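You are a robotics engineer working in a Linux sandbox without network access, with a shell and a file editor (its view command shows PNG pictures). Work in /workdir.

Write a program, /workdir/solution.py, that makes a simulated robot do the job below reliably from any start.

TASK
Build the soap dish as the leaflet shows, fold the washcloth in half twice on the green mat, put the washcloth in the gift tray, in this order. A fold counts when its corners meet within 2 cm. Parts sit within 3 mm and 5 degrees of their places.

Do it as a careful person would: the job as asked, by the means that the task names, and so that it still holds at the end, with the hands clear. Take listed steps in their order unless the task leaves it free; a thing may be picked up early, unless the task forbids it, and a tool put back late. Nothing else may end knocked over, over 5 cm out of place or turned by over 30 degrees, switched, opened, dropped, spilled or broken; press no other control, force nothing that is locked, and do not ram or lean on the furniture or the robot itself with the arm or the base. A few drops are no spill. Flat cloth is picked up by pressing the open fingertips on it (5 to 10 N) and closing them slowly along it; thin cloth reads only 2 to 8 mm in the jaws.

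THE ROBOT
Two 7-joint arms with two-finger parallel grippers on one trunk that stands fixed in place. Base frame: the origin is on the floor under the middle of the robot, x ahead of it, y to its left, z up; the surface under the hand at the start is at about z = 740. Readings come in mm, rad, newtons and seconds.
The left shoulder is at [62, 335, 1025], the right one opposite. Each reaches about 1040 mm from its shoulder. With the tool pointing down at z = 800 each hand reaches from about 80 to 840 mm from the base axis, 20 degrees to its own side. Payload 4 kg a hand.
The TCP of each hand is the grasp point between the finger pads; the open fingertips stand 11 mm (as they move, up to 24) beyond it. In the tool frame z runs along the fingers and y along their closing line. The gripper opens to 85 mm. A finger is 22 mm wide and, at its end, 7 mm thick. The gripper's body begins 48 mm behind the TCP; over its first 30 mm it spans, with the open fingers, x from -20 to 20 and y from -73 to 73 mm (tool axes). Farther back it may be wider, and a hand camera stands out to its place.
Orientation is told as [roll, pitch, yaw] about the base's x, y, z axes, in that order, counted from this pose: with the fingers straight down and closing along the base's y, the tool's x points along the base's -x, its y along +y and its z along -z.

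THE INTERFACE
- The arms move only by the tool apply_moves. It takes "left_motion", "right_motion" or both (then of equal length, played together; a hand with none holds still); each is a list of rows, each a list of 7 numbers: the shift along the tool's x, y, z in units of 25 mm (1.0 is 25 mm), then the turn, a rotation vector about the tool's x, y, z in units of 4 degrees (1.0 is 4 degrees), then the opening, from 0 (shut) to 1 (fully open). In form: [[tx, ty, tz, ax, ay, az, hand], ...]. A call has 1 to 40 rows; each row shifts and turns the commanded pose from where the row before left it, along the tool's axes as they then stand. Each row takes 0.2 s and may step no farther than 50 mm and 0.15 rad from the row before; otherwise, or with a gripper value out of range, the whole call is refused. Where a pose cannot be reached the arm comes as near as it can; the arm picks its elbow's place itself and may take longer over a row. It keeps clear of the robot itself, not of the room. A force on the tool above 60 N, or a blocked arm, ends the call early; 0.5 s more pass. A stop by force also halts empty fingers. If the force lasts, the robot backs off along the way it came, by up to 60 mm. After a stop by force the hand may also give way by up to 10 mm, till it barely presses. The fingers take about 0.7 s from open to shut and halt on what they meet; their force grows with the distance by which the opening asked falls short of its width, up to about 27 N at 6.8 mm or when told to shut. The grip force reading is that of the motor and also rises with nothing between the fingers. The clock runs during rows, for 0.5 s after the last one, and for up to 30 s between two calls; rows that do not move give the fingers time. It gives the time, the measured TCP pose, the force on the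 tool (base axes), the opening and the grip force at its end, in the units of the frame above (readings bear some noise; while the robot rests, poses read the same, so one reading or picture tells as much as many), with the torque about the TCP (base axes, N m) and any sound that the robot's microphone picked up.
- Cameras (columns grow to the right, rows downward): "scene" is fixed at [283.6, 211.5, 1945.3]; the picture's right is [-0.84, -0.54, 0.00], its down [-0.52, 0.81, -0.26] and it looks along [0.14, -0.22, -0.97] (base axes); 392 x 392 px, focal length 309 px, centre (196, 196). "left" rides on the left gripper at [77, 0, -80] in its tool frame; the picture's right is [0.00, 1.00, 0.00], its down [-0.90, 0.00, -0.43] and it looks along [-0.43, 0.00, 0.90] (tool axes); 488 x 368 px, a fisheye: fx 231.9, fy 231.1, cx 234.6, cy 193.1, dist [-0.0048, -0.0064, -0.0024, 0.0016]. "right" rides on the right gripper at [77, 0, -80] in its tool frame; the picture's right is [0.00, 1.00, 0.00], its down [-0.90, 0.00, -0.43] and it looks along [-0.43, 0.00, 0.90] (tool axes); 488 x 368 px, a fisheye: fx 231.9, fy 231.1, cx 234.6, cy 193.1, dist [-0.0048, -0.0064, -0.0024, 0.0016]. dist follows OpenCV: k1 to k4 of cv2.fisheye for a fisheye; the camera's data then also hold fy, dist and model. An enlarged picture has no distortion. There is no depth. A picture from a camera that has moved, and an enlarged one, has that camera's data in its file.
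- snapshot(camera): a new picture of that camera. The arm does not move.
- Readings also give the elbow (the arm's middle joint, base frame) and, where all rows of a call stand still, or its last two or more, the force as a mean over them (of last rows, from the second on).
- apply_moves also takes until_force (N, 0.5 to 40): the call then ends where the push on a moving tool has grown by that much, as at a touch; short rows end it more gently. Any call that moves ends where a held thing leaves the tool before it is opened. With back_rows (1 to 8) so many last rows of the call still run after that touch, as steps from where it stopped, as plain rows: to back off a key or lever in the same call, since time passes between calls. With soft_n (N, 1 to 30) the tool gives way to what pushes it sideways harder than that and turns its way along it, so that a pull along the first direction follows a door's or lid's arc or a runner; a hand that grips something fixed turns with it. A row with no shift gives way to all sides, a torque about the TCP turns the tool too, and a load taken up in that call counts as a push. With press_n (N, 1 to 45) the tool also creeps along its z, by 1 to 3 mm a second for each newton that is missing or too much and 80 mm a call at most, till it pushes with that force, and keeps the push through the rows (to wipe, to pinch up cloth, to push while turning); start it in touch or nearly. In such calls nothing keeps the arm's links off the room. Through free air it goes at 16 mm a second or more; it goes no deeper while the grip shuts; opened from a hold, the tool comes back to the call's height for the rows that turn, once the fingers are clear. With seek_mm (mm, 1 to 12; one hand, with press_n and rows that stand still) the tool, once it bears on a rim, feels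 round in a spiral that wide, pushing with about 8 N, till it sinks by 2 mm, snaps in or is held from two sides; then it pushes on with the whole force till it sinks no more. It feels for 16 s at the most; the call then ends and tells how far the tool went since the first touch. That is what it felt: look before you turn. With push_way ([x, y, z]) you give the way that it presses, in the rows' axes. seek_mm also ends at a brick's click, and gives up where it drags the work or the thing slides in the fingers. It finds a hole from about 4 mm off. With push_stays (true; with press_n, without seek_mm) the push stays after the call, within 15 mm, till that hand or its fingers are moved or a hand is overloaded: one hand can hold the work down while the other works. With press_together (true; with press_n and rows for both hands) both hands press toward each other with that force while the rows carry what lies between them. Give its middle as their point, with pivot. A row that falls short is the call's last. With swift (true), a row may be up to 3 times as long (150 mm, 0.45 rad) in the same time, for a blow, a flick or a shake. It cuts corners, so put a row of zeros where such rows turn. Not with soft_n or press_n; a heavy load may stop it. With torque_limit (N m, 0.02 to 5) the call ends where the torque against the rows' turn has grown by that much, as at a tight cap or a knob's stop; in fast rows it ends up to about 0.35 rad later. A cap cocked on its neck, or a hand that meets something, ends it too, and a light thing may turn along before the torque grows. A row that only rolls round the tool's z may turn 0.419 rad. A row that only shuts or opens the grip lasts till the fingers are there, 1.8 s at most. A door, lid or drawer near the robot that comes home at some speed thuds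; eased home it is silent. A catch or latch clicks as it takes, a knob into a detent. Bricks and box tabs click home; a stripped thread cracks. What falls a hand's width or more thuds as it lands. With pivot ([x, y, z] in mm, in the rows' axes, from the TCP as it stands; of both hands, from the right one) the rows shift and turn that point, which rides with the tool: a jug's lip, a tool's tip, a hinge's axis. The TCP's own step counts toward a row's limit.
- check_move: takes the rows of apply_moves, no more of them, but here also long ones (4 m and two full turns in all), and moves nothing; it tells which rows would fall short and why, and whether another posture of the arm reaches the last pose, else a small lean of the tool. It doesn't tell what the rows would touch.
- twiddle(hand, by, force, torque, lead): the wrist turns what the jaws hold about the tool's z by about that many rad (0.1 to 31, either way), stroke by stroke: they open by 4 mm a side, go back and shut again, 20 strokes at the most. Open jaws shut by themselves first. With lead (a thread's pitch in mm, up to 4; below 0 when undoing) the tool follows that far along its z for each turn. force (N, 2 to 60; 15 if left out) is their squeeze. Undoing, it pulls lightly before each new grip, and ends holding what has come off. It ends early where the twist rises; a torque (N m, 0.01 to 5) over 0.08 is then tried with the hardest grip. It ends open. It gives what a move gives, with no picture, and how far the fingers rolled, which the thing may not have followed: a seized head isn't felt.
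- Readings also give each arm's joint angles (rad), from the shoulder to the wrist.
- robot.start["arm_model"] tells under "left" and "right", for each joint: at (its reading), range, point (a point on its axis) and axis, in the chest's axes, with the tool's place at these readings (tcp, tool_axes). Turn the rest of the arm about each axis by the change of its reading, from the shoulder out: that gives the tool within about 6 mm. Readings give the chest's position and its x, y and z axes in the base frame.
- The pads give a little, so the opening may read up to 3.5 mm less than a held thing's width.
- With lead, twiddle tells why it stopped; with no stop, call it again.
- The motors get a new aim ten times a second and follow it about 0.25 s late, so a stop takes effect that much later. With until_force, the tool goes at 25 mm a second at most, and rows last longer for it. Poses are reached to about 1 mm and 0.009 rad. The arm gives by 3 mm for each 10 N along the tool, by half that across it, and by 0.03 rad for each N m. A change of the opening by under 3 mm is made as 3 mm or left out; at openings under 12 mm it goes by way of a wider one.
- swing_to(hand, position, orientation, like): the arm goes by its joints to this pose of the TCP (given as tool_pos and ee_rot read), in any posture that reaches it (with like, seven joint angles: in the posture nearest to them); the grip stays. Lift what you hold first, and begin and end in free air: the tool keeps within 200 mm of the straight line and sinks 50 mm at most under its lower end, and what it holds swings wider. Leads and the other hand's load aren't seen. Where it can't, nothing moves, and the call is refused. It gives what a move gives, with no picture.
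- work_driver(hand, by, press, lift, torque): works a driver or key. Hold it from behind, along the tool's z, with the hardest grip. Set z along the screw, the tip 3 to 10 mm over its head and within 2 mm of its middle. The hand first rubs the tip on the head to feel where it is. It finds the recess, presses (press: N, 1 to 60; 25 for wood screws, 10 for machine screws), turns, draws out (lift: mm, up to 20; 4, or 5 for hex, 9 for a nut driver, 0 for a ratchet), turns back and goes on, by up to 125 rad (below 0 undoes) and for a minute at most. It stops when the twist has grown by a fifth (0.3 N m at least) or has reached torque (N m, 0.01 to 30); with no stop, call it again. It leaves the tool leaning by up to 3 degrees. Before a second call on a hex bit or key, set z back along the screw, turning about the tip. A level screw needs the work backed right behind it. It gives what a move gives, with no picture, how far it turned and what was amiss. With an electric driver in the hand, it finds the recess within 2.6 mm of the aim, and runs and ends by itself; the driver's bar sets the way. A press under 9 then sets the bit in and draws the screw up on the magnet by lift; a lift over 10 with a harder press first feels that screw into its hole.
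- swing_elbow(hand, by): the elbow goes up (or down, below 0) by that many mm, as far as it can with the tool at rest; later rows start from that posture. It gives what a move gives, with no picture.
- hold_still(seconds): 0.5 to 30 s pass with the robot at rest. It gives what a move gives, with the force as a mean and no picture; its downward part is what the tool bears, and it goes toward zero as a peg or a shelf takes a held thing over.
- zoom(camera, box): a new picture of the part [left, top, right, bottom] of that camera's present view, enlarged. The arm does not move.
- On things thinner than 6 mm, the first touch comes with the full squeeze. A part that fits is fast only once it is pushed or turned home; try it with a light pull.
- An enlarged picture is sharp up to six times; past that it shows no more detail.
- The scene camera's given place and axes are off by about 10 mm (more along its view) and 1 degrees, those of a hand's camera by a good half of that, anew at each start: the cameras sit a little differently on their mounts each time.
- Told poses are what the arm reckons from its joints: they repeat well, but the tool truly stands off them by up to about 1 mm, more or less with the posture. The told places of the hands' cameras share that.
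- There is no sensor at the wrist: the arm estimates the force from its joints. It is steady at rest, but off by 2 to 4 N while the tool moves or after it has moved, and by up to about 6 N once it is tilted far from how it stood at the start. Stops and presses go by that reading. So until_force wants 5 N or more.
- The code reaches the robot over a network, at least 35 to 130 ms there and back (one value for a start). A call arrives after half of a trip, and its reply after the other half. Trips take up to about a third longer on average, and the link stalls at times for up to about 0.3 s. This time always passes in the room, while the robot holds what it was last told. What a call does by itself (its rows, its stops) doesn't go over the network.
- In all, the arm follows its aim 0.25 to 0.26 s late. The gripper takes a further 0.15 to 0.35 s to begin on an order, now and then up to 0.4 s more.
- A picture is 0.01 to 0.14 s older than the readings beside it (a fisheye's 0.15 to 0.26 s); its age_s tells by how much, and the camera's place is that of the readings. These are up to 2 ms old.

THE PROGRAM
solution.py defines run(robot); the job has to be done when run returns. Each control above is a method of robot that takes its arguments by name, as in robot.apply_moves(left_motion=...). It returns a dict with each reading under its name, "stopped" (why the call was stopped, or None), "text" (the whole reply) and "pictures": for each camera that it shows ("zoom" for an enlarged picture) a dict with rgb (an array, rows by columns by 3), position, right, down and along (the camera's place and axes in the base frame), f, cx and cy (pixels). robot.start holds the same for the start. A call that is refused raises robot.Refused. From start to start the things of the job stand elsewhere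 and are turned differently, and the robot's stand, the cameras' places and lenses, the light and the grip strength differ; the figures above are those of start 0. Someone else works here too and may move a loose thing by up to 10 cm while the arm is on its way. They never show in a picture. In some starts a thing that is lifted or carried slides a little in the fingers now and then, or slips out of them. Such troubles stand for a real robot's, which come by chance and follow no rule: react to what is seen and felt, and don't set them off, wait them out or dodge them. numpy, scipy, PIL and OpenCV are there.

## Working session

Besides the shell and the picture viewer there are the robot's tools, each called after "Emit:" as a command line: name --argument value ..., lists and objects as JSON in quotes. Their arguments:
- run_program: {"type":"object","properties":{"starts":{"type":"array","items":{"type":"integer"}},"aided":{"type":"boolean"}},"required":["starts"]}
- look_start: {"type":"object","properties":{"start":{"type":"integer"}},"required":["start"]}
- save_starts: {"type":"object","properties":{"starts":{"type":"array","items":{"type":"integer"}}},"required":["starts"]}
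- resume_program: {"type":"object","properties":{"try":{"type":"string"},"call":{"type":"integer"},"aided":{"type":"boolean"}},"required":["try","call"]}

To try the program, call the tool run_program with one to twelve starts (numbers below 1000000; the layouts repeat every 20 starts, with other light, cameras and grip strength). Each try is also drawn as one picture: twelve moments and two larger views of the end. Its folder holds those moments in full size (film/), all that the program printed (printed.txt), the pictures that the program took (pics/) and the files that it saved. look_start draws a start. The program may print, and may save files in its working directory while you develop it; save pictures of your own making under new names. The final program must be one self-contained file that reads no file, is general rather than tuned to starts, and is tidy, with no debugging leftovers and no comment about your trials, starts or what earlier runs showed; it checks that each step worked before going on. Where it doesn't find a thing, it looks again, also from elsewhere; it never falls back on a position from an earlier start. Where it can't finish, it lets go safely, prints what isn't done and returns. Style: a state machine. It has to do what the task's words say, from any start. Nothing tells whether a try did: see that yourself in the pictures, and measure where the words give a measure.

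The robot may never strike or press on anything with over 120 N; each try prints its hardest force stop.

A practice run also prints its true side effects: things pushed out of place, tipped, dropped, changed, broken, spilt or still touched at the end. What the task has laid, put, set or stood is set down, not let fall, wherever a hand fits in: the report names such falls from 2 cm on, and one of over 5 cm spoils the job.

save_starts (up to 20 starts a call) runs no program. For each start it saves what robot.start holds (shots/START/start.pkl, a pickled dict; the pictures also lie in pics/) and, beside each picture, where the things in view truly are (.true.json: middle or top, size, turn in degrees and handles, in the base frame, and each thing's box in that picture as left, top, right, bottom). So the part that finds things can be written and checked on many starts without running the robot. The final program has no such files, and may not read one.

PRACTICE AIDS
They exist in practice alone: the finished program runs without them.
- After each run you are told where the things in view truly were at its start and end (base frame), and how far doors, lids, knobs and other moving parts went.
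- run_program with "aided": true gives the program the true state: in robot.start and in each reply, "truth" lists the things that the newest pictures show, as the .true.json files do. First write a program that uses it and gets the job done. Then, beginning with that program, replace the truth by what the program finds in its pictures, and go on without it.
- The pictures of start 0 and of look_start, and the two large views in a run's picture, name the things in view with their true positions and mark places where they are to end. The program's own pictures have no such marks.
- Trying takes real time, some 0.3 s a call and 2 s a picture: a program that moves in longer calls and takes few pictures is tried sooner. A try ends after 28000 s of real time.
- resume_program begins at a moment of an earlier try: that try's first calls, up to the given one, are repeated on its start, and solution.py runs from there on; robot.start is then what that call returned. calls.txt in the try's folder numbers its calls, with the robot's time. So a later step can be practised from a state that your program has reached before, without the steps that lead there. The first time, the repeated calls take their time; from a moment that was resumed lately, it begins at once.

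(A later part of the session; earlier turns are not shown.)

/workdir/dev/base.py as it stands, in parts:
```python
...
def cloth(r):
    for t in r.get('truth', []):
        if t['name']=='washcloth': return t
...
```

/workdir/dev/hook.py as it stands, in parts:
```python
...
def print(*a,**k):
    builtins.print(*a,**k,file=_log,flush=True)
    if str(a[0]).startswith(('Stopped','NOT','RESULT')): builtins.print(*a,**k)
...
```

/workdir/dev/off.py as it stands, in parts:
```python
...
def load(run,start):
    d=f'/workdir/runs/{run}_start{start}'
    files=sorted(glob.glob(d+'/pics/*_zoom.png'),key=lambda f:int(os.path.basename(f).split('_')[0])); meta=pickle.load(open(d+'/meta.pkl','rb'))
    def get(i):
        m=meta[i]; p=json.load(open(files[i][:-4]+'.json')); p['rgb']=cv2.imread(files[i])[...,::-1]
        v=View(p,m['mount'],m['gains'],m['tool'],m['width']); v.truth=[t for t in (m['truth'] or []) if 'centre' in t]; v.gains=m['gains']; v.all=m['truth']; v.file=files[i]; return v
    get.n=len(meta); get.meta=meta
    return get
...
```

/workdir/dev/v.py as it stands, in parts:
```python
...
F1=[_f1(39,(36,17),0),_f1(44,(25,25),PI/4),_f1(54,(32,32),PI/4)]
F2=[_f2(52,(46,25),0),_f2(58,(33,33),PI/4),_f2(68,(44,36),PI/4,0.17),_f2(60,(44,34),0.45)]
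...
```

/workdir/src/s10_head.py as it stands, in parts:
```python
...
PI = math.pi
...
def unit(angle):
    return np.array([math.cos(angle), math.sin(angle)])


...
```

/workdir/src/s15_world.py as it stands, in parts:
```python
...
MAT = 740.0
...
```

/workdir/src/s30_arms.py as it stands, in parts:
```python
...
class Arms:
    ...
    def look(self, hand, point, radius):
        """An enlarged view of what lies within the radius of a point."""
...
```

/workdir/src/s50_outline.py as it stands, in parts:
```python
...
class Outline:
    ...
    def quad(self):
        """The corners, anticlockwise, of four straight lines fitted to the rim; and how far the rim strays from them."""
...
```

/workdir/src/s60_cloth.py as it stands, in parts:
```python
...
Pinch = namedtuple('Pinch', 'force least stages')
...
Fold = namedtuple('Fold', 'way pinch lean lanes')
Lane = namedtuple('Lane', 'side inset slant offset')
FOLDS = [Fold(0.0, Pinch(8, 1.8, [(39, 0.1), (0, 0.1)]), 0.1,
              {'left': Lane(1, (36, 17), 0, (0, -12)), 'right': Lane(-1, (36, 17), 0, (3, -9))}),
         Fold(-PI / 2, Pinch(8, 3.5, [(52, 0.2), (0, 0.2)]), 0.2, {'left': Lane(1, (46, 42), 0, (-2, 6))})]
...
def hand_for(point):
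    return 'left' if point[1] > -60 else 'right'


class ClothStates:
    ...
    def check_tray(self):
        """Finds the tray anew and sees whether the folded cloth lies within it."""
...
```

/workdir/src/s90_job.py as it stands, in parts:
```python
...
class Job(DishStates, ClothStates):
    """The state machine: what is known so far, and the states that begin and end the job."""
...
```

```bash
cd /workdir; cat src/s30_arms*; for f in dev/hook.py dev/c2.py dev/v.py dev/e4.py dev/r2.py dev/build.sh dev/off.py dev/cm.sh dev/cl.sh; do echo "#### $f"; cat $f; done
```

```text
# ---------------------------------------------------------------- arms

READY = {'left': pose(430, 230, 1000, PI), 'right': pose(430, -330, 1000, PI)}
PARKED = {'left': pose(330, 400, 1000, PI), 'right': pose(330, -400, 1000, PI)}


def bearing(hand, point):
    return heading(np.asarray(point[:2]) - SHOULDER[hand][:2])


def wrist_yaw(hand, point, yaw, period=PI):
    """Of the yaws that differ from this one by whole periods, the one in the middle of the wrist's range."""
    middle = bearing(hand, point) + PI
    return middle + wrap(yaw - middle, period)


def shortfall(hand, place):
    """How far the wrist would have to be beyond its reach, outward or inward, at this pose."""
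    span = length(place[:3] - HAND_LENGTH * tool_axes(place)[:, 2] - SHOULDER[hand])
    return max(span - ARM_REACH, ARM_FOLDED - span, 0.0)


def lookout(point, height, yaw, pitch=0.2):
    """The pose that puts the hand's camera this high over a point of the mat."""
    place = pose(point[0], point[1], MAT + height, yaw, pitch)
    place[:3] -= tool_axes(place) @ CAMERA
    return place


def within_reach(hand, place):
    """This pose, pitched no more than the arm needs to reach it, or as helps most."""
    options = [place + pose(0, 0, 0, pitch=pitch) for pitch in sorted(np.arange(-11, 12) * 0.05, key=abs)]
    return min(options, key=lambda option: shortfall(hand, option))


class Arms:
    """Both arms with their grippers and cameras."""

    def __init__(self, robot):
        self.robot = robot
        self.reading = robot.hold_still(seconds=0.5)
        self.asked = {hand: min(self.width(hand), FULL_WIDTH) for hand in HANDS}
        self.mount = {hand: np.zeros(6) for hand in HANDS}
        self.gains = {hand: np.ones(3, np.float32) for hand in HANDS}
        self.strained = set()
        self.lens = {hand: robot.snapshot(camera=hand)['pictures'][hand] for hand in HANDS}

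    def width(self, hand):
        return self.reading[hand + '_width']

    def place(self, hand):
        """The measured pose, with a yaw that counts the wrist's whole turns."""
        point = self.reading[hand + '_tool_pos']
        roll, pitch, yaw = self.reading[hand + '_ee_rot']
        rough = PI + bearing(hand, point) - SIDE[hand] * self.reading[hand + '_joint angles'][6]
        return pose(*point, rough + wrap(yaw - rough), pitch, roll)

    def play(self, paths, **options):
        """Plays (pose, width) paths of equal length. Gives the reason if that was stopped."""
        for first in range(0, len(next(iter(paths.values()))), 40):
            motions = {}
            for hand, path in paths.items():
                before, rows = self.place(hand), []
                for place, width in path[first:first + 40]:
                    axes = tool_axes(before)
                    shift = (place[:3] - before[:3]) @ axes / 25
                    turn = Rotation.from_matrix(axes.T @ tool_axes(place)).as_rotvec(degrees=True) / 4
                    rows.append([*shift.tolist(), *turn.tolist(), float(width) / FULL_WIDTH])
                    before, self.asked[hand] = place, width
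                motions[hand + '_motion'] = rows
            self.reading = self.robot.apply_moves(**motions, **options)
            for line in self.reading['text'].split('\n'):  #DEV
                if any(w in line for w in ('reach', 'heard', 'sound', 'left the', 'blocked', 'above')): print('  !!', line[:170])  #DEV
            if self.reading['stopped']:
                return self.reading['stopped']
            misses = {hand: self.place(hand) - path[:first + 40][-1][0] for hand, path in paths.items()}
            if not options:
                self.strained |= {hand for hand, miss in misses.items() if length(miss[:3]) > 10 or length(miss[3:]) > 0.06}
                if any(length(m[:3]) > 10 or length(m[3:]) > 0.06 for m in misses.values()): print('  !! strained', misses)  #DEV
            if any(length(miss[:3]) > 15 for miss in misses.values()):
                return 'fell short'
        return None

    def move(self, routes, width=None, step=40.0, rest=0, **options):
        """Takes each hand along straight lines through its poses, in step with the other hand."""
        paths = {hand: [] for hand in routes}
        starts = {hand: self.place(hand) for hand in routes}
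        for goals in zip(*routes.values()):
            legs = {hand: goal - starts[hand] for hand, goal in zip(routes, goals)}
            count = math.ceil(max(max(length(leg[:3]) / step, length(leg[3:]) / 0.12, 1) for leg in legs.values()))
            for hand, leg in legs.items():
                opening = self.asked[hand] if width is None else width
                paths[hand] += [(starts[hand] + leg * (row + 1) / count, opening) for row in range(count)]
                starts[hand] = starts[hand] + leg
        return self.play({hand: path + path[-1:] * rest for hand, path in paths.items()}, **options)

    def go(self, hand, *goals, **options):
        return self.move({hand: goals}, **options)

    def travel(self, hand, goal, **options):
        """Goes to a pose, rising first if it lies higher and coming down last if it lies lower."""
        start = self.place(hand)
        climb = goal[2] - start[2]
        corner = raised(start, min(climb, 40)) if climb > 0 else raised(goal, min(-climb, 40))
        return self.go(hand, corner, goal, **options)

    def grip(self, hand, *widths, **options):
        return self.play({hand: [(self.place(hand), width) for width in widths]}, **options)

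    def swing(self, hand, goal):
        """Goes to a pose by the joints, ending with the elbow up and the wrist in the middle of its range."""
        self.reading = self.robot.swing_to(hand=hand, position=goal[:3].tolist(), orientation=goal[3:].tolist(),
                                           like=[0, 0.4, 0, 1.5, 0, 1.2, 0])

    def relax(self):
        """Lifts each arm that has fallen short of a pose, and gives it its plain posture again."""
        for hand in sorted(self.strained):
            place = self.place(hand)
            self.go(hand, raised(place, max(READY[hand][2] - 60 - place[2], 0)))
            self.swing(hand, PARKED[hand])
        self.strained = set()

    def look(self, hand, point, radius):
        """An enlarged view of what lies within the radius of a point."""
        place, lens = self.place(hand), self.lens[hand]
        local = ((np.asarray(point[:3]) - place[:3]) @ tool_axes(place) - CAMERA) @ CAMERA_AXES
        off_axis = math.atan2(length(local[:2]), local[2])
        centre = [lens['cx'], lens['cy']] + lens['f'] * off_axis * unit(heading(local))
        half = min(lens['f'] * math.atan2(radius, length(local)), 170.0)
        centre = np.clip(centre, half + 8, np.array(lens['rgb'].shape[1::-1]) - half - 8)
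        reply = self.robot.zoom(camera=hand, box=np.r_[centre - half, centre + half].tolist())
        self.truth = reply.get('truth')  #DEV
        return View(reply['pictures']['zoom'], self.mount[hand], self.gains[hand], place, self.width(hand))

#### dev/hook.py

import builtins
_log=open('log.txt','w')
def print(*a,**k):
    builtins.print(*a,**k,file=_log,flush=True)
    if str(a[0]).startswith(('Stopped','NOT','RESULT')): builtins.print(*a,**k)
np.set_printoptions(precision=2,suppress=True,linewidth=200)
import pickle,os
_meta=[]
_look=Arms.look
def _wrapped(self,hand,*a,**k):
    v=_look(self,hand,*a,**k)
    _meta.append(dict(hand=hand,mount=self.mount[hand].copy(),gains=self.gains[hand].copy(),tool=v.tool,width=v.width,truth=self.truth,t=self.reading['t']))
    pickle.dump(_meta,open('meta.pkl','wb')); print('      [view %d]'%(len(_meta)-1))
    return v
Arms.look=_wrapped

def _dish_result(job):
    T=[]
    for h,c in (('right',job.frame),):
        job.arms.travel('right',lookout(c,250,PI),rest=1); job.arms.look('right',c,200); T=job.arms.truth or []
    fr=[t for t in T if 'frame' in t['name']]
    if not fr: return
    f=pose(*fr[0]['centre'][:2],MAT,math.radians(fr[0]['yaw'])); o=[]
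    for t in T:
        if t['name']=='wooden slat' or 'soap bar' in t['name']:
            l=(np.array(t['centre'])-f[:3])@axes_of(f); o.append((round(l[0]),round(l[1]),round(l[2]),t['tilt'],round(wrap(t['yaw']-fr[0]['yaw'],90))))
    print('RESULT',[x for x in sorted(o) if not (abs(x[1])<=1 and x[2]==19 and x[3]==0)],len(o),{k[:9]:v for k,v in job.visits.items() if v>1})

def _truth(job):
    for t in job.arms.truth or []:
        if t['name']=='washcloth': return t
def _spread(C): return length(C[:,None]-C[None]).max()
def _report(self):
    t=_truth(self); o=self.cloth; n=self.nrep=getattr(self,'nrep',-1)+1
    im=np.ascontiguousarray(o.plan.rgb[::-1,::-1,::-1].clip(0,255).astype(np.uint8)); N=len(im)-1
    px=lambda p: tuple(N-int(v) for v in ((p[:2]-o.plan.origin)/o.plan.grain)[::-1])
    s=''
    if t:
        C=np.array(t['own_corners'])
        for k in C: cv2.circle(im,px(k),2,(0,255,255),-1)
        D=length(C[:,None]-C[None]); pairs=min(((0,1,2,3),(0,3,1,2)),key=lambda p:D[p[0],p[1]]+D[p[2],p[3]])
        if self.folds==1: s=' '.join(str((C[a]-C[b]).round().astype(int)) for a,b in (pairs[:2],pairs[2:]))
        if self.folds>=2: s='spread %.0f/%.0f '%(_spread(C),_spread(C[:,:2]))+str((C-[*C[:,:2].mean(0),MAT]).round().astype(int).tolist())
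        if self.folds==0: s='sides '+str([round(D[i,(i+1)%4]) for i in range(4)])
        print('    TRUE open',t['lies_open'],s); self.last=getattr(self,'last','')+(' |'+s[:26 if self.folds==1 else 12] if self.folds else '')
    x,y=px(o.middle); x=min(max(x,180),N-180); y=min(max(y,180),N-180)
    im=im[y-180:y+180,x-180:x+180].copy(); cv2.putText(im,s[:44].replace(' ',',').replace(',,',','),(2,14),0,0.5,(0,255,255))
    cv2.imwrite('c%d.png'%n,im)
FILM=False
def _film(self,tag='',hands=HANDS):
    print('   ',tag,[self.arms.width(h) for h in hands])
    if FILM: _tc(self,tag); _snap(self.arms,hands)
Job.report=_report; Job.film=_film

_frames=[]
def _snap(arms,hands=HANDS):
    for h in hands:
        p=arms.place(h); tip=p[:3]+tool_axes(p)[:,2]*28
        v=_look(arms,h,tip,55); _frames.append((h,cv2.resize(v.rgb[...,::-1].clip(0,255).astype(np.uint8),(200,200),interpolation=cv2.INTER_AREA)))
    rows=[[f for k,f in _frames if k==h] for h in HANDS]; n=max(map(len,rows))
    cv2.imwrite('snap.png',np.vstack([np.hstack(r+[np.zeros((200,200,3),np.uint8)]*(n-len(r))) for r in rows]))
def _resume(robot,src,cls=None):
    j=(cls or Job)(robot); meta=pickle.load(open('/workdir/runs/'+src+'/meta.pkl','rb'))
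    for m in meta: j.arms.mount[m['hand']]=m['mount']; j.arms.gains[m['hand']]=m['gains']
    T={t['name']:t for m in meta[::-1] for t in m['truth'] or [] if 'centre' in t}
    for k,n in (('frame','soap dish frame'),('tray','gift tray')): setattr(j,k,pose(*T[n]['centre'][:2],MAT,math.radians(T[n]['yaw'])))
    j.edge=[t for m in meta for t in m['truth'] or [] if t['name']=='green mat'][0]['top'][0]-363
    for h in HANDS:
        if j.arms.width(h)<30: j.arms.asked[h]=0
    j.plan_work(); j.spot=j.work; print('plan_work'); return j
def _tc(job,tag):
    r=job.arms.robot.snapshot(camera='scene'); t=[t for t in r.get('truth') or [] if t['name']=='washcloth']
    if not t:
        r=job.arms.robot.snapshot(camera='left'); t=[t for t in r.get('truth') or [] if t['name']=='washcloth']
    C=np.array(t[0]['own_corners']) if t else np.zeros((4,3))
    print('   ',tag,(C-[0,0,MAT]).round().astype(int).tolist(),[job.arms.width(h) for h in HANDS],'spread %.0f'%_spread(C[:,:2]))
def _side(job,hand,az,dist=150,h=60):
    """side picture from azimuth az"""
    a=job.arms; c=job.cloth.middle; yaw=wrist_yaw(hand,c,az+PI,2*PI)
    p=pose(*(c+dist*unit(az)),MAT+h+60,yaw,-0.3); p[:3]-=tool_axes(p)@CAMERA
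    a.travel(hand,p,width=85,rest=1); v=_look(a,hand,[*c,MAT+10],95); _frames.append((hand,cv2.resize(v.rgb[...,::-1].clip(0,255).astype(np.uint8),(200,200),interpolation=cv2.INTER_AREA)))
    job.nside=getattr(job,'nside',-1)+1; cv2.imwrite('side%d.png'%job.nside,v.rgb[...,::-1].clip(0,255).astype(np.uint8))
#### dev/c2.py
START=int(os.getcwd().split('start')[-1])
class Test(Job):
    def inspect_dish(self): return self.plan_work
    def find_cloth(self):
        if self.visits['find_cloth']>6: return None
        k=self.folds; nxt=Job.find_cloth(self)
        if k==0: return nxt
        self.folds=k
        return self.fold if k==1 else self.after
    def after(self): return None
def run(robot):
    j=Test(robot); j.run(j.get_ready)
#### dev/v.py
def _f1(op,inset,sl,lean=0.1): return Fold(0.0, Pinch(8, 1.5, [(op, lean), (0, lean)]), 0.1, {'left': Lane(1, inset, sl, (0, -12)), 'right': Lane(-1, inset, sl, (0, -9))})
def _f2(op,inset,sl,lean=0.2): return Fold(-PI/2, Pinch(8, 3.0, [(op, lean), (0, lean)]), 0.2, {'left': Lane(1, inset, sl, (-2, 4))})
F1=[_f1(39,(36,17),0),_f1(44,(25,25),PI/4),_f1(54,(32,32),PI/4)]
F2=[_f2(52,(46,25),0),_f2(58,(33,33),PI/4),_f2(68,(44,36),PI/4,0.17),_f2(60,(44,34),0.45)]
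FOLDS[:]=F1[START%3],F2[START%4]
#### dev/e4.py
def run(robot):
    j=Job(robot); j.run(j.get_ready); j.run(j.leave)
    print('RESULT',sorted(j.done),{k[:9]:v for k,v in j.visits.items() if v>1 and k not in ('inspect_dish','find_parts','inspect_soap')},round(j.arms.reading['t']),getattr(j,'last',''))
#### dev/r2.py
FILM=True
class Test(Job):
    def shut(self,paths,**o):
        n=len(next(iter(paths.values())))
        for a,b in ((0,2),(2,5),(5,8),(8,11),(11,n)):
            off={h:self.arms.place(h)[2]-p[a-1][0][2] if a else 0 for h,p in paths.items()}
            self.arms.play({h:[(raised(q,off[h]),w) for q,w in p[a:b]] for h,p in paths.items()},**o); _snap(self.arms,paths)
    def check_tray(self): return None
    def open_out(self): return None
def run(robot):
    j=_resume(robot,'024_start2',Test); print(os.getcwd()); j.run(j.find_cloth)
    builtins.print(''.join(l for l in open('log.txt') if 'TRUE' in l or 'lifted' in l))
#### dev/build.sh
#!/bin/bash
# build.sh [extra files...] : dev build; build.sh final : stripped
cd /workdir
if [ "$1" == final ]; then cat src/s*.py | grep -v '#DEV' | cat -s > /tmp/f.py; python3 dev/tidy.py /tmp/f.py > solution.py; else cat src/s*.py "$@" > solution.py; fi
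python3 -m py_compile solution.py
#### dev/off.py
import glob,pickle,json,sys,os
sys.path.insert(0,'/workdir/dev')
from mont import mont
exec(''.join(open(f).read() for f in sorted(glob.glob('/workdir/src/s*.py'))))
np.set_printoptions(precision=2,suppress=True,linewidth=200)
def overlay(view,items,k=2):
    im=cv2.resize(view.rgb[...,::-1].clip(0,255).astype(np.uint8),None,fx=k,fy=k,interpolation=cv2.INTER_CUBIC)
    for shape,place in items:
        p,_=shape.outline(view,place)
        for u in view.project(placed(p,place)): cv2.circle(im,(int((u[0]*k+(k-1)/2)*8),int((u[1]*k+(k-1)/2)*8)),8,(0,255,255),-1,cv2.LINE_AA,3)
    return im
def load(run,start):
    d=f'/workdir/runs/{run}_start{start}'
    files=sorted(glob.glob(d+'/pics/*_zoom.png'),key=lambda f:int(os.path.basename(f).split('_')[0])); meta=pickle.load(open(d+'/meta.pkl','rb'))
    def get(i):
        m=meta[i]; p=json.load(open(files[i][:-4]+'.json')); p['rgb']=cv2.imread(files[i])[...,::-1]
        v=View(p,m['mount'],m['gains'],m['tool'],m['width']); v.truth=[t for t in (m['truth'] or []) if 'centre' in t]; v.gains=m['gains']; v.all=m['truth']; v.file=files[i]; return v
    get.n=len(meta); get.meta=meta
    return get
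def dbg(v,shape,f,k=2,reach=1.2,im=None):
    if im is None: im=cv2.resize(v.rgb[...,::-1].clip(0,255).astype(np.uint8),None,fx=k,fy=k,interpolation=cv2.INTER_CUBIC)
    r=shape.edges(v,f,reach)
    if r is None: return im
    p,o,e,w,found=r
    for u,ee,ok in zip(v.project(placed(p,f)),e,found):
        cv2.circle(im,(int(u[0]*k),int(u[1]*k)),2,(0,255,255) if ok else (255,0,0),-1)
        if ok: cv2.circle(im,(int(ee[0]*k),int(ee[1]*k)),1,(0,0,255),-1)
    return im
def true_frame(v):
    fr=[t for t in v.truth if 'frame' in t['name']][0]; return pose(*fr['centre'][:2],MAT,math.radians(fr['yaw']))
def cloth_views(run,start):
    """(folds attempted, shown, view, outline, true corners) for each find_cloth"""
    g=load(run,start); last=None; out=[]
    for l in open(f'/workdir/runs/{run}_start{start}/log.txt'):
        if '[view' in l: last=int(l.split()[1][:-1])
        if l.startswith('    cloth '):
            w=l.split(); k=int(w[1]); mid=np.array([float(x) for x in l[l.index('[')+1:l.index(']')].split()])
            out.append((k,w[2],last,mid))
    def get(i):
        k,sh,n,mid=out[i]; v=g(n); tr=[t for t in v.all if t['name']=='gift tray']
        intray=bool(tr) and length(mid-(tr[0].get('centre') or tr[0]['top'])[:2])<100
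        plan=Plan(v,mid,220,(745 if intray else 740)+4.5*2**k); bare=np.ones(plan.xy.shape[:2],bool)
        if tr: t=tr[0]; bare=outside(plan.xy,np.array(t.get('centre') or t['top']),math.radians(t['yaw']),TRAY.half)>20
        bare&=plan.xy[...,0]>[t for m in g.meta for t in m['truth'] or [] if t['name']=='green mat'][0]['top'][0]-368
        return v,Outline(plan,cloth_patch(plan,bare)),np.array([t for t in v.all if t['name']=='washcloth'][0]['own_corners'])
    get.list=out
    return get
#### dev/cm.sh
#!/bin/bash
# cm.sh RUN scale N [first] : rows = starts, columns = c<first>.. 
R=$1; S=$2; N=$3; F=""
for d in $(ls -d runs/${R}_start* | sort -V); do for i in $(seq ${4:-0} $((${4:-0}+N-1))); do [ -f $d/c$i.png ] && F="$F $d/c$i.png" || F="$F dev/blank.png"; done; done
python3 dev/mont.py v/a.png ${COLS:-$N} $S $F
#### dev/cl.sh
#!/bin/bash
# cl.sh RUN START [range]: compact cloth log
sed -n '/^plan_work/,$p' runs/$1_start$2/log.txt | grep -vE "${EX:-zzzz}" | grep -v '\[view\|^NOT\|^Done' | sed 's/np.float64(\([-0-9.]*\))/\1/g; s/hand out of reach, approached as far as the arm can//' | tr -s ' ' | tr -d ',' | cut -c1-130| tr '\n' '|' | sed 's/|\(find_cloth\)/\n\1/g; s/find_cloth/F/g' | sed -n "${3:-1,\$}p"; echo
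```

View /workdir/v/a.png

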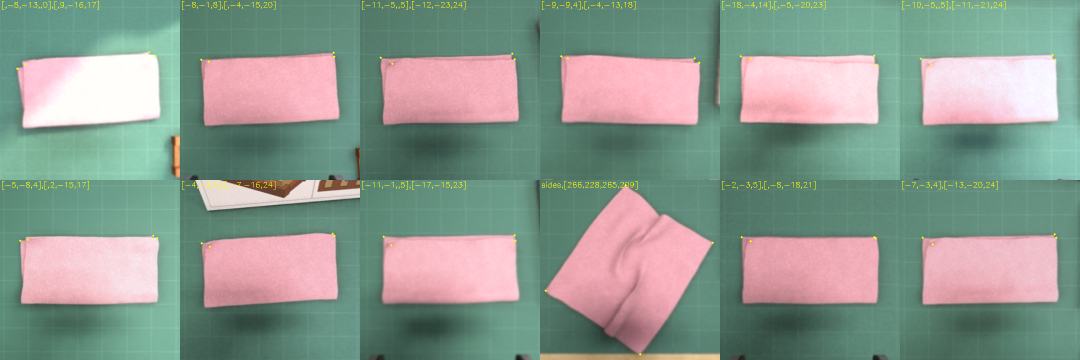

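```bash
cd /workdir; cat dev/fs.py; python3 dev/fs.py 041; python3 dev/fs.py 040; EX='touch|pinch|lifted|agrees|hanging|laid' bash dev/cl.sh 041 33; python3 - <<'E'
import pickle
m=pickle.load(open('/workdir/runs/041_start27/meta.pkl','rb'))
print([t for t in m[-1]['truth'] if t['name']=='washcloth'])
E
```

```text
"""fs.py RUN : per start fold statistics from truth"""
import sys,glob,pickle,re,numpy as np
for d in sorted(glob.glob(f'/workdir/runs/{sys.argv[1]}_start*'),key=lambda d:int(d.split('start')[-1])):
    meta=pickle.load(open(d+'/meta.pkl','rb')); seq=[]; w=[]
    for l in open(d+'/log.txt'):
        if '[view' in l: last=int(l.split()[1][:-1])
        if l.startswith('    down') or l.startswith('    hang '): w.append(l.split('[')[1].strip(']\n').replace(', ','/'))
        if l.startswith('    cloth '):
            t=[t for t in meta[last]['truth'] if t['name']=='washcloth'][0]; seq.append((int(l.split()[1]),l.split()[2],np.array(t['own_corners']),w[-1] if w else ''))
    out=d.split('start')[-1]+':'; f=lambda v:','.join(str(int(round(x))) for x in v)
    for k,sh,C,wd in seq:
        if k==0:
            if sh=='0': idx=[np.argmax(C[:,:2]@d) for d in ([1,-1],[-1,-1],[-1,1],[1,1])]; C0=C[idx]
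            continue
        C=C[idx]; sp=np.linalg.norm(C[:,None,:2]-C[None,:,:2],axis=-1).max()
        if k==1: out+=f' F1 w{wd} R {f(C[1]-C[0])} L {f(C[2]-C[3])} slid {f((C-C0)[0,:2])} {f((C-C0)[3,:2])}'
        else: out+=f' | w{wd} 21 {f((C[1]-C[0])[:2])} 41 {f(C[3]-C[0])} 34 {f((C[2]-C[3])[:2])} tot {-(C[1]-C[0]+C[2]-C[3])[1]:.0f} S{sp:.0f}'
        if sh=='None': out+=' X'
    print(out)
24: F1 w4.3/2.8 R -8,-13,0 L 9,-16,17 slid 1,-1 -13,1 | w7.8 21 -6,-14 41 -15,-9,27 34 12,-7 tot 21 S17
25: F1 w3.6/3.1 R -8,-1,8 L -4,-15,20 slid -5,-5 1,0 | w6.0 21 -8,-1 41 -14,6,27 34 22,-7 tot 8 S23
26: F1 w4.1/3.2 R -11,-5,5 L -12,-23,24 slid -3,-4 0,0 | w6.5 21 -11,-4 41 -20,17,28 34 25,-7 tot 11 S26
27: F1 w4.0/2.9 R -9,-9,4 L -4,-13,18 slid -11,-6 0,1 | w6.5 21 -10,-8 41 -4,4,26 34 3,-11 tot 19 S13
28: F1 w4.8/2.4 R -18,-4,14 L -5,-20,23 slid 2,-1 -2,2 | w7.2 21 -17,-6 41 2,5,18 34 -3,-15 tot 21 S22
29: F1 w4.3/2.6 R -10,-5,5 L -11,-21,24 slid -5,-3 -3,0 | w6.9 21 -10,-4 41 -9,13,26 34 19,-7 tot 11 S22
30: F1 w4.8/4.4 R -5,-8,4 L 2,-15,17 slid 0,-2 -4,2 | w6.9 21 -4,-9 41 -21,-1,27 34 23,-8 tot 17 S24
31: F1 w4.0/3.5 R -4,-3,5 L -7,-16,24 slid -5,-6 -2,-3 | w7.2 21 -4,-4 41 -11,3,26 34 15,-12 tot 16 S19
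32: F1 w4.0/3.2 R -11,-1,5 L -17,-15,23 slid -7,-7 5,-5 | w10.5 21 -11,-1 41 4,13,17 34 -13,-21 tot 22 S25
33:
34: F1 w4.0/2.6 R -2,-3,5 L -8,-18,21 slid -2,-3 0,-2 | w7.3 21 -2,-3 41 -15,7,25 34 17,-10 tot 13 S20
35: F1 w4.2/3.4 R -7,-3,4 L -13,-20,24 slid -5,-5 -1,-2 | w7.2 21 -6,-4 41 -8,9,27 34 10,-8 tot 12 S13
10: F1 w4.5/3.1 R -12,-8,5 L -7,-11,19 slid -9,-3 -3,0 | w7.3 21 -12,-8 41 -2,5,24 34 1,-19 tot 27 S19
11: F1 w4.0/5.2 R 9,3,-1 L -8,-14,21 slid -10,-11 -5,-1 | w7.6 21 12,3 41 17,8,21 34 -2,-19 tot 16 S19
12: F1 w5.3/2.7 R -10,-12,6 L -5,-16,19 slid -7,2 -4,3 | w7.2 21 -10,-13 41 3,3,23 34 0,-16 tot 29 S21 X
13: F1 w4.3/2.7 R -5,-7,1 L -8,-15,21 slid -14,-6 0,0 | w10.8 21 -5,-7 41 0,1,18 34 -1,-19 tot 26 S19 X
14: F1 w4.4/4.4 R -11,-9,6 L -7,-18,19 slid -6,-2 -11,3 | w10.8 21 -10,-10 41 -1,9,17 34 1,-15 tot 25 S21
15: F1 w4.3/3.3 R -5,-4,5 L -3,-13,18 slid -1,-4 -3,0 | w9.2 21 -8,-6 41 -5,22,20 34 4,-20 tot 26 S28
16: F1 w4.0/2.4 R -20,-2,6 L -8,-14,20 slid -5,-6 -1,1 | w11.6 21 -19,-2 41 3,16,20 34 -2,-13 tot 15 S28
17: F1 w4.4/4.0 R -6,-6,2 L -9,-16,20 slid -13,-3 -9,1 | w8.4 21 -5,-7 41 11,8,15 34 -7,-28 tot 35 S29 X
18: F1 w4.4/4.0 R -12,-5,5 L -5,-15,19 slid 0,0 -3,2 | w7.2 21 -12,-6 41 1,5,21 34 1,-12 tot 18 S17
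19: F1 w4.1/4.1 R -1,-10,7 L 4,-18,18 slid -2,2 -12,6 | w7.1 21 -1,-11 41 -2,2,36 34 9,-31 tot 42 S32 X
20: F1 w4.3/3.5 R 5,6,3 L -3,-23,19 slid 7,6 -9,9 | w6.8 21 5,3 41 11,18,21 34 -4,-23 tot 20 S23
21: F1 w5.3/5.9 R -7,-13,0 L 5,-20,18 slid 1,2 -11,7 | w8.9 21 -7,-13 41 -8,14,20 34 10,-17 tot 30 S27
plan_work 37.6| work [483. 30.]
F 37.6| cloth 0 None [557. 250.] area 0.394 [159. 159. 145. 205.] 45.7| TRUE open 0.39 sides [110 103 222 104]|open_out 41.0| edge 0.58 0 -1.3 [ -12. -263.]
F 51.6| cloth 0 None [507. 48.] area 0.533 [194. 218. 137. 241.] 28.0| TRUE open 0.53 sides [126 149 261 79]|open_out 54.9| edge 0.68 0 -0.13 [ -2. -29.]
F 88.0| cloth 0 None [475. 31.] area 0.978 [255. 268. 267. 258.] 8.9| TRUE open 0.96 sides [267 249 254 267]|open_out 91.8| edge 0.81 0 1.5 [137. 125.]
F 102.2| cloth 0 None [489. 34.] area 0.843 [235. 263. 218. 259.] 8.8| TRUE open 0.85 sides [266 228 265 209]|open_out 105.9| edge 0.59 0 -0.92 [ 45. -92.]
F 115.3| cloth 0 None [489. 24.] area 0.891 [267. 251. 229. 257.] 14.7| TRUE open 0.89 sides [258 258 260 218]|open_out 117.9| edge 0.69 0 -0.55 [ 20. -54.]
F 152.7| cloth 0 0 [479. 25.] area 1.010 [265. 269. 267. 264.] 4.7| TRUE open 0.99 sides [268 263 259 268]|fold 156.5| lies [-4. -5.] -0.02| down [5.9 4.3]| open [72.9 72.9]
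F 180.4|
[{'name': 'washcloth', 'centre': [544.0, 45.0, 753.0], 'corners': [[470.0, -9.0, 743.0], [599.0, -27.0, 752.0], [614.0, 108.0, 755.0], [485.0, 119.0, 755.0]], 'top_z': 778.0, 'own_corners': [[590.0, -28.0, 748.0], [599.0, -27.0, 752.0], [596.0, -16.0, 770.0], [600.0, -20.0, 744.0]], 'lies_open': 0.28}]
```

```bash
cd /workdir; python3 - <<'E'
import sys,glob,pickle,re,numpy as np
for run in ('040','041'):
  for d in sorted(glob.glob(f'/workdir/runs/{run}_start*'),key=lambda d:int(d.split('start')[-1])):
    meta=pickle.load(open(d+'/meta.pkl','rb')); seq=[]
    for l in open(d+'/log.txt'):
        if '[view' in l: last=int(l.split()[1][:-1])
        if l.startswith('    cloth '):
            t=[t for t in meta[last]['truth'] if t['name']=='washcloth'][0]; seq.append((int(l.split()[1]),l.split()[2],np.array(t['own_corners'])))
    o=''
    for k,sh,C in seq:
        if k==0 and sh=='0':
            idx=[int(np.argmax(C[:,:2]@d)) for d in ([1,-1],[-1,-1],[-1,1],[1,1])]; o+=f'{idx} z {(C[idx,2]-740).astype(int)} '
        if k==1: o+=f' F1 z {(C[idx,2]-740).astype(int)}'
        if k==2: o+=f' F2 z {(C[idx,2]-740).astype(int)}'
    print(d[-7:],o)
E
ls runs/041_start27 runs/041_start27/film
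```

```text
start10 [3, 0, 1, 2] z [4 6 3 3]  F1 z [ 4  9 22  3] F2 z [ 3  8  9 27]
start11 [3, 0, 1, 2] z [ 3 15  3  3]  F1 z [ 4  3 24  3] F2 z [ 3  3 10 24]
start12 [3, 0, 1, 2] z [3 7 3 3]  F1 z [ 3  9 22  3] F2 z [ 3  9  9 26]
start13 [3, 0, 1, 2] z [6 7 3 3]  F1 z [ 7  8 24  3] F2 z [ 6  8 11 24]
start14 [3, 0, 1, 2] z [3 3 3 3]  F1 z [ 4 10 22  3] F2 z [ 4  9 16 21]
start15 [3, 0, 1, 2] z [ 3 11  3  3]  F1 z [ 3  8 21  3] F2 z [ 4  7 16 24]
start16 [3, 0, 1, 2] z [4 5 3 3]  F1 z [ 4 10 23  3] F2 z [ 4  9  9 24]
start17 [3, 0, 1, 2] z [4 9 3 3]  F1 z [ 3  5 23  3] F2 z [ 3  5 11 18]
start18 [3, 0, 1, 2] z [3 8 3 3]  F1 z [ 3  8 22  3] F2 z [ 3  8  8 24]
start19 [3, 0, 1, 2] z [3 3 3 3]  F1 z [ 3 10 21  3] F2 z [ 3  7 16 39]
start20 [3, 0, 1, 2] z [3 7 3 3]  F1 z [ 3  6 22  3] F2 z [ 3  7 13 24]
start21 [3, 0, 1, 2] z [6 5 3 3]  F1 z [ 7  7 21  3] F2 z [ 7  7 16 27]
start24 [3, 0, 1, 2] z [ 3 11  3  3]  F1 z [ 3  3 20  3] F2 z [ 3  4 14 30]
start25 [3, 0, 1, 2] z [3 6 3 3]  F1 z [ 3 11 23  3] F2 z [ 3  9 10 30]
start26 [3, 0, 1, 2] z [4 5 3 3]  F1 z [ 4  9 27  3] F2 z [ 4  9  7 32]
start27 [3, 0, 1, 2] z [3 9 3 3]  F1 z [ 4  8 21  3] F2 z [ 4  8 12 30]
start28 [3, 0, 1, 2] z [3 6 3 3]  F1 z [ 3 17 26  3] F2 z [ 3  9  4 21]
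start29 [3, 0, 1, 2] z [3 7 3 3]  F1 z [ 4  9 27  3] F2 z [ 4  9  7 30]
start30 [3, 0, 1, 2] z [4 7 3 3]  F1 z [ 3  7 20  3] F2 z [ 3  6 12 30]
start31 [3, 0, 1, 2] z [ 3 14  3  3]  F1 z [ 4  9 27  3] F2 z [ 3  8 10 29]
start32 [3, 0, 1, 2] z [4 5 3 3]  F1 z [ 6 11 26  3] F2 z [ 5  9 15 22]
start33 [3, 0, 1, 2] z [6 3 3 3] 
start34 [3, 0, 1, 2] z [3 6 3 3]  F1 z [ 3  8 24  3] F2 z [ 3  8 13 28]
start35 [3, 0, 1, 2] z [ 4 12  3  3]  F1 z [ 5  9 27  3] F2 z [ 4  8 10 31]
runs/041_start27:
c0.png
c1.png
c2.png
c3.png
c4.png
calls.txt
film
film.png
log.txt
meta.pkl
pics
printed.txt
solution.py

runs/041_start27/film:
00_0s.png
01_18s.png
02_33s.png
03_40s.png
04_51s.png
05_64s.png
06_83s.png
07_96s.png
08_108s.png
09_114s.png
10_129s.png
11_145s.png
```

```bash
cd /workdir; cat > dev/v.py <<'E'
def _f1(op,inset,sl,lean=0.1): return Fold(0.0, Pinch(8, 1.5, [(op, lean), (0, lean)]), 0.1, {'left': Lane(1, inset, sl, (0, -11)), 'right': Lane(-1, inset, sl, (6, -9))})
def _f2(op,inset,sl,lean=0.2): return Fold(-PI/2, Pinch(8, 3.0, [(op, lean), (0, lean)]), 0.2, {'left': Lane(1, inset, sl, (-2, 3))})
F1=[_f1(39,(36,17),0)]
F2=[_f2(60,(44,34),0.45),_f2(54,(40,28),0.4)]
FOLDS[:]=F1[0],F2[START%2]
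E
cat > dev/c2.py <<'E'
START=int(os.getcwd().split('start')[-1])
class Test(Job):
    def inspect_dish(self): return self.plan_work if self.work is None else None
    def find_cloth(self):
        if self.visits['find_cloth']>7 or self.arms.reading['t']>230: return None
        k=self.folds; nxt=Job.find_cloth(self)
        if k==0: return nxt
        self.folds=k; q=self.cloth.quad()[0]; hand=hand_for(self.spot)
        if q is None: return None
        for way in ([PI/4,-PI/4] if k==1 else [self.open_way]):
            print('    corner',k); self.arms.look(hand,[*(q[np.argmax(q@unit(way))]-20*unit(way)),MAT+10*k],80)
        if self.visits.get('pack'): self.check_tray(); return None
        return self.fold if k==1 else self.after
    def after(self): return self.check_tray
def run(robot):
    j=Test(robot); j.run(j.get_ready)
E
bash dev/build.sh dev/hook.py dev/c2.py dev/v.py
```

```text
(no output)
```

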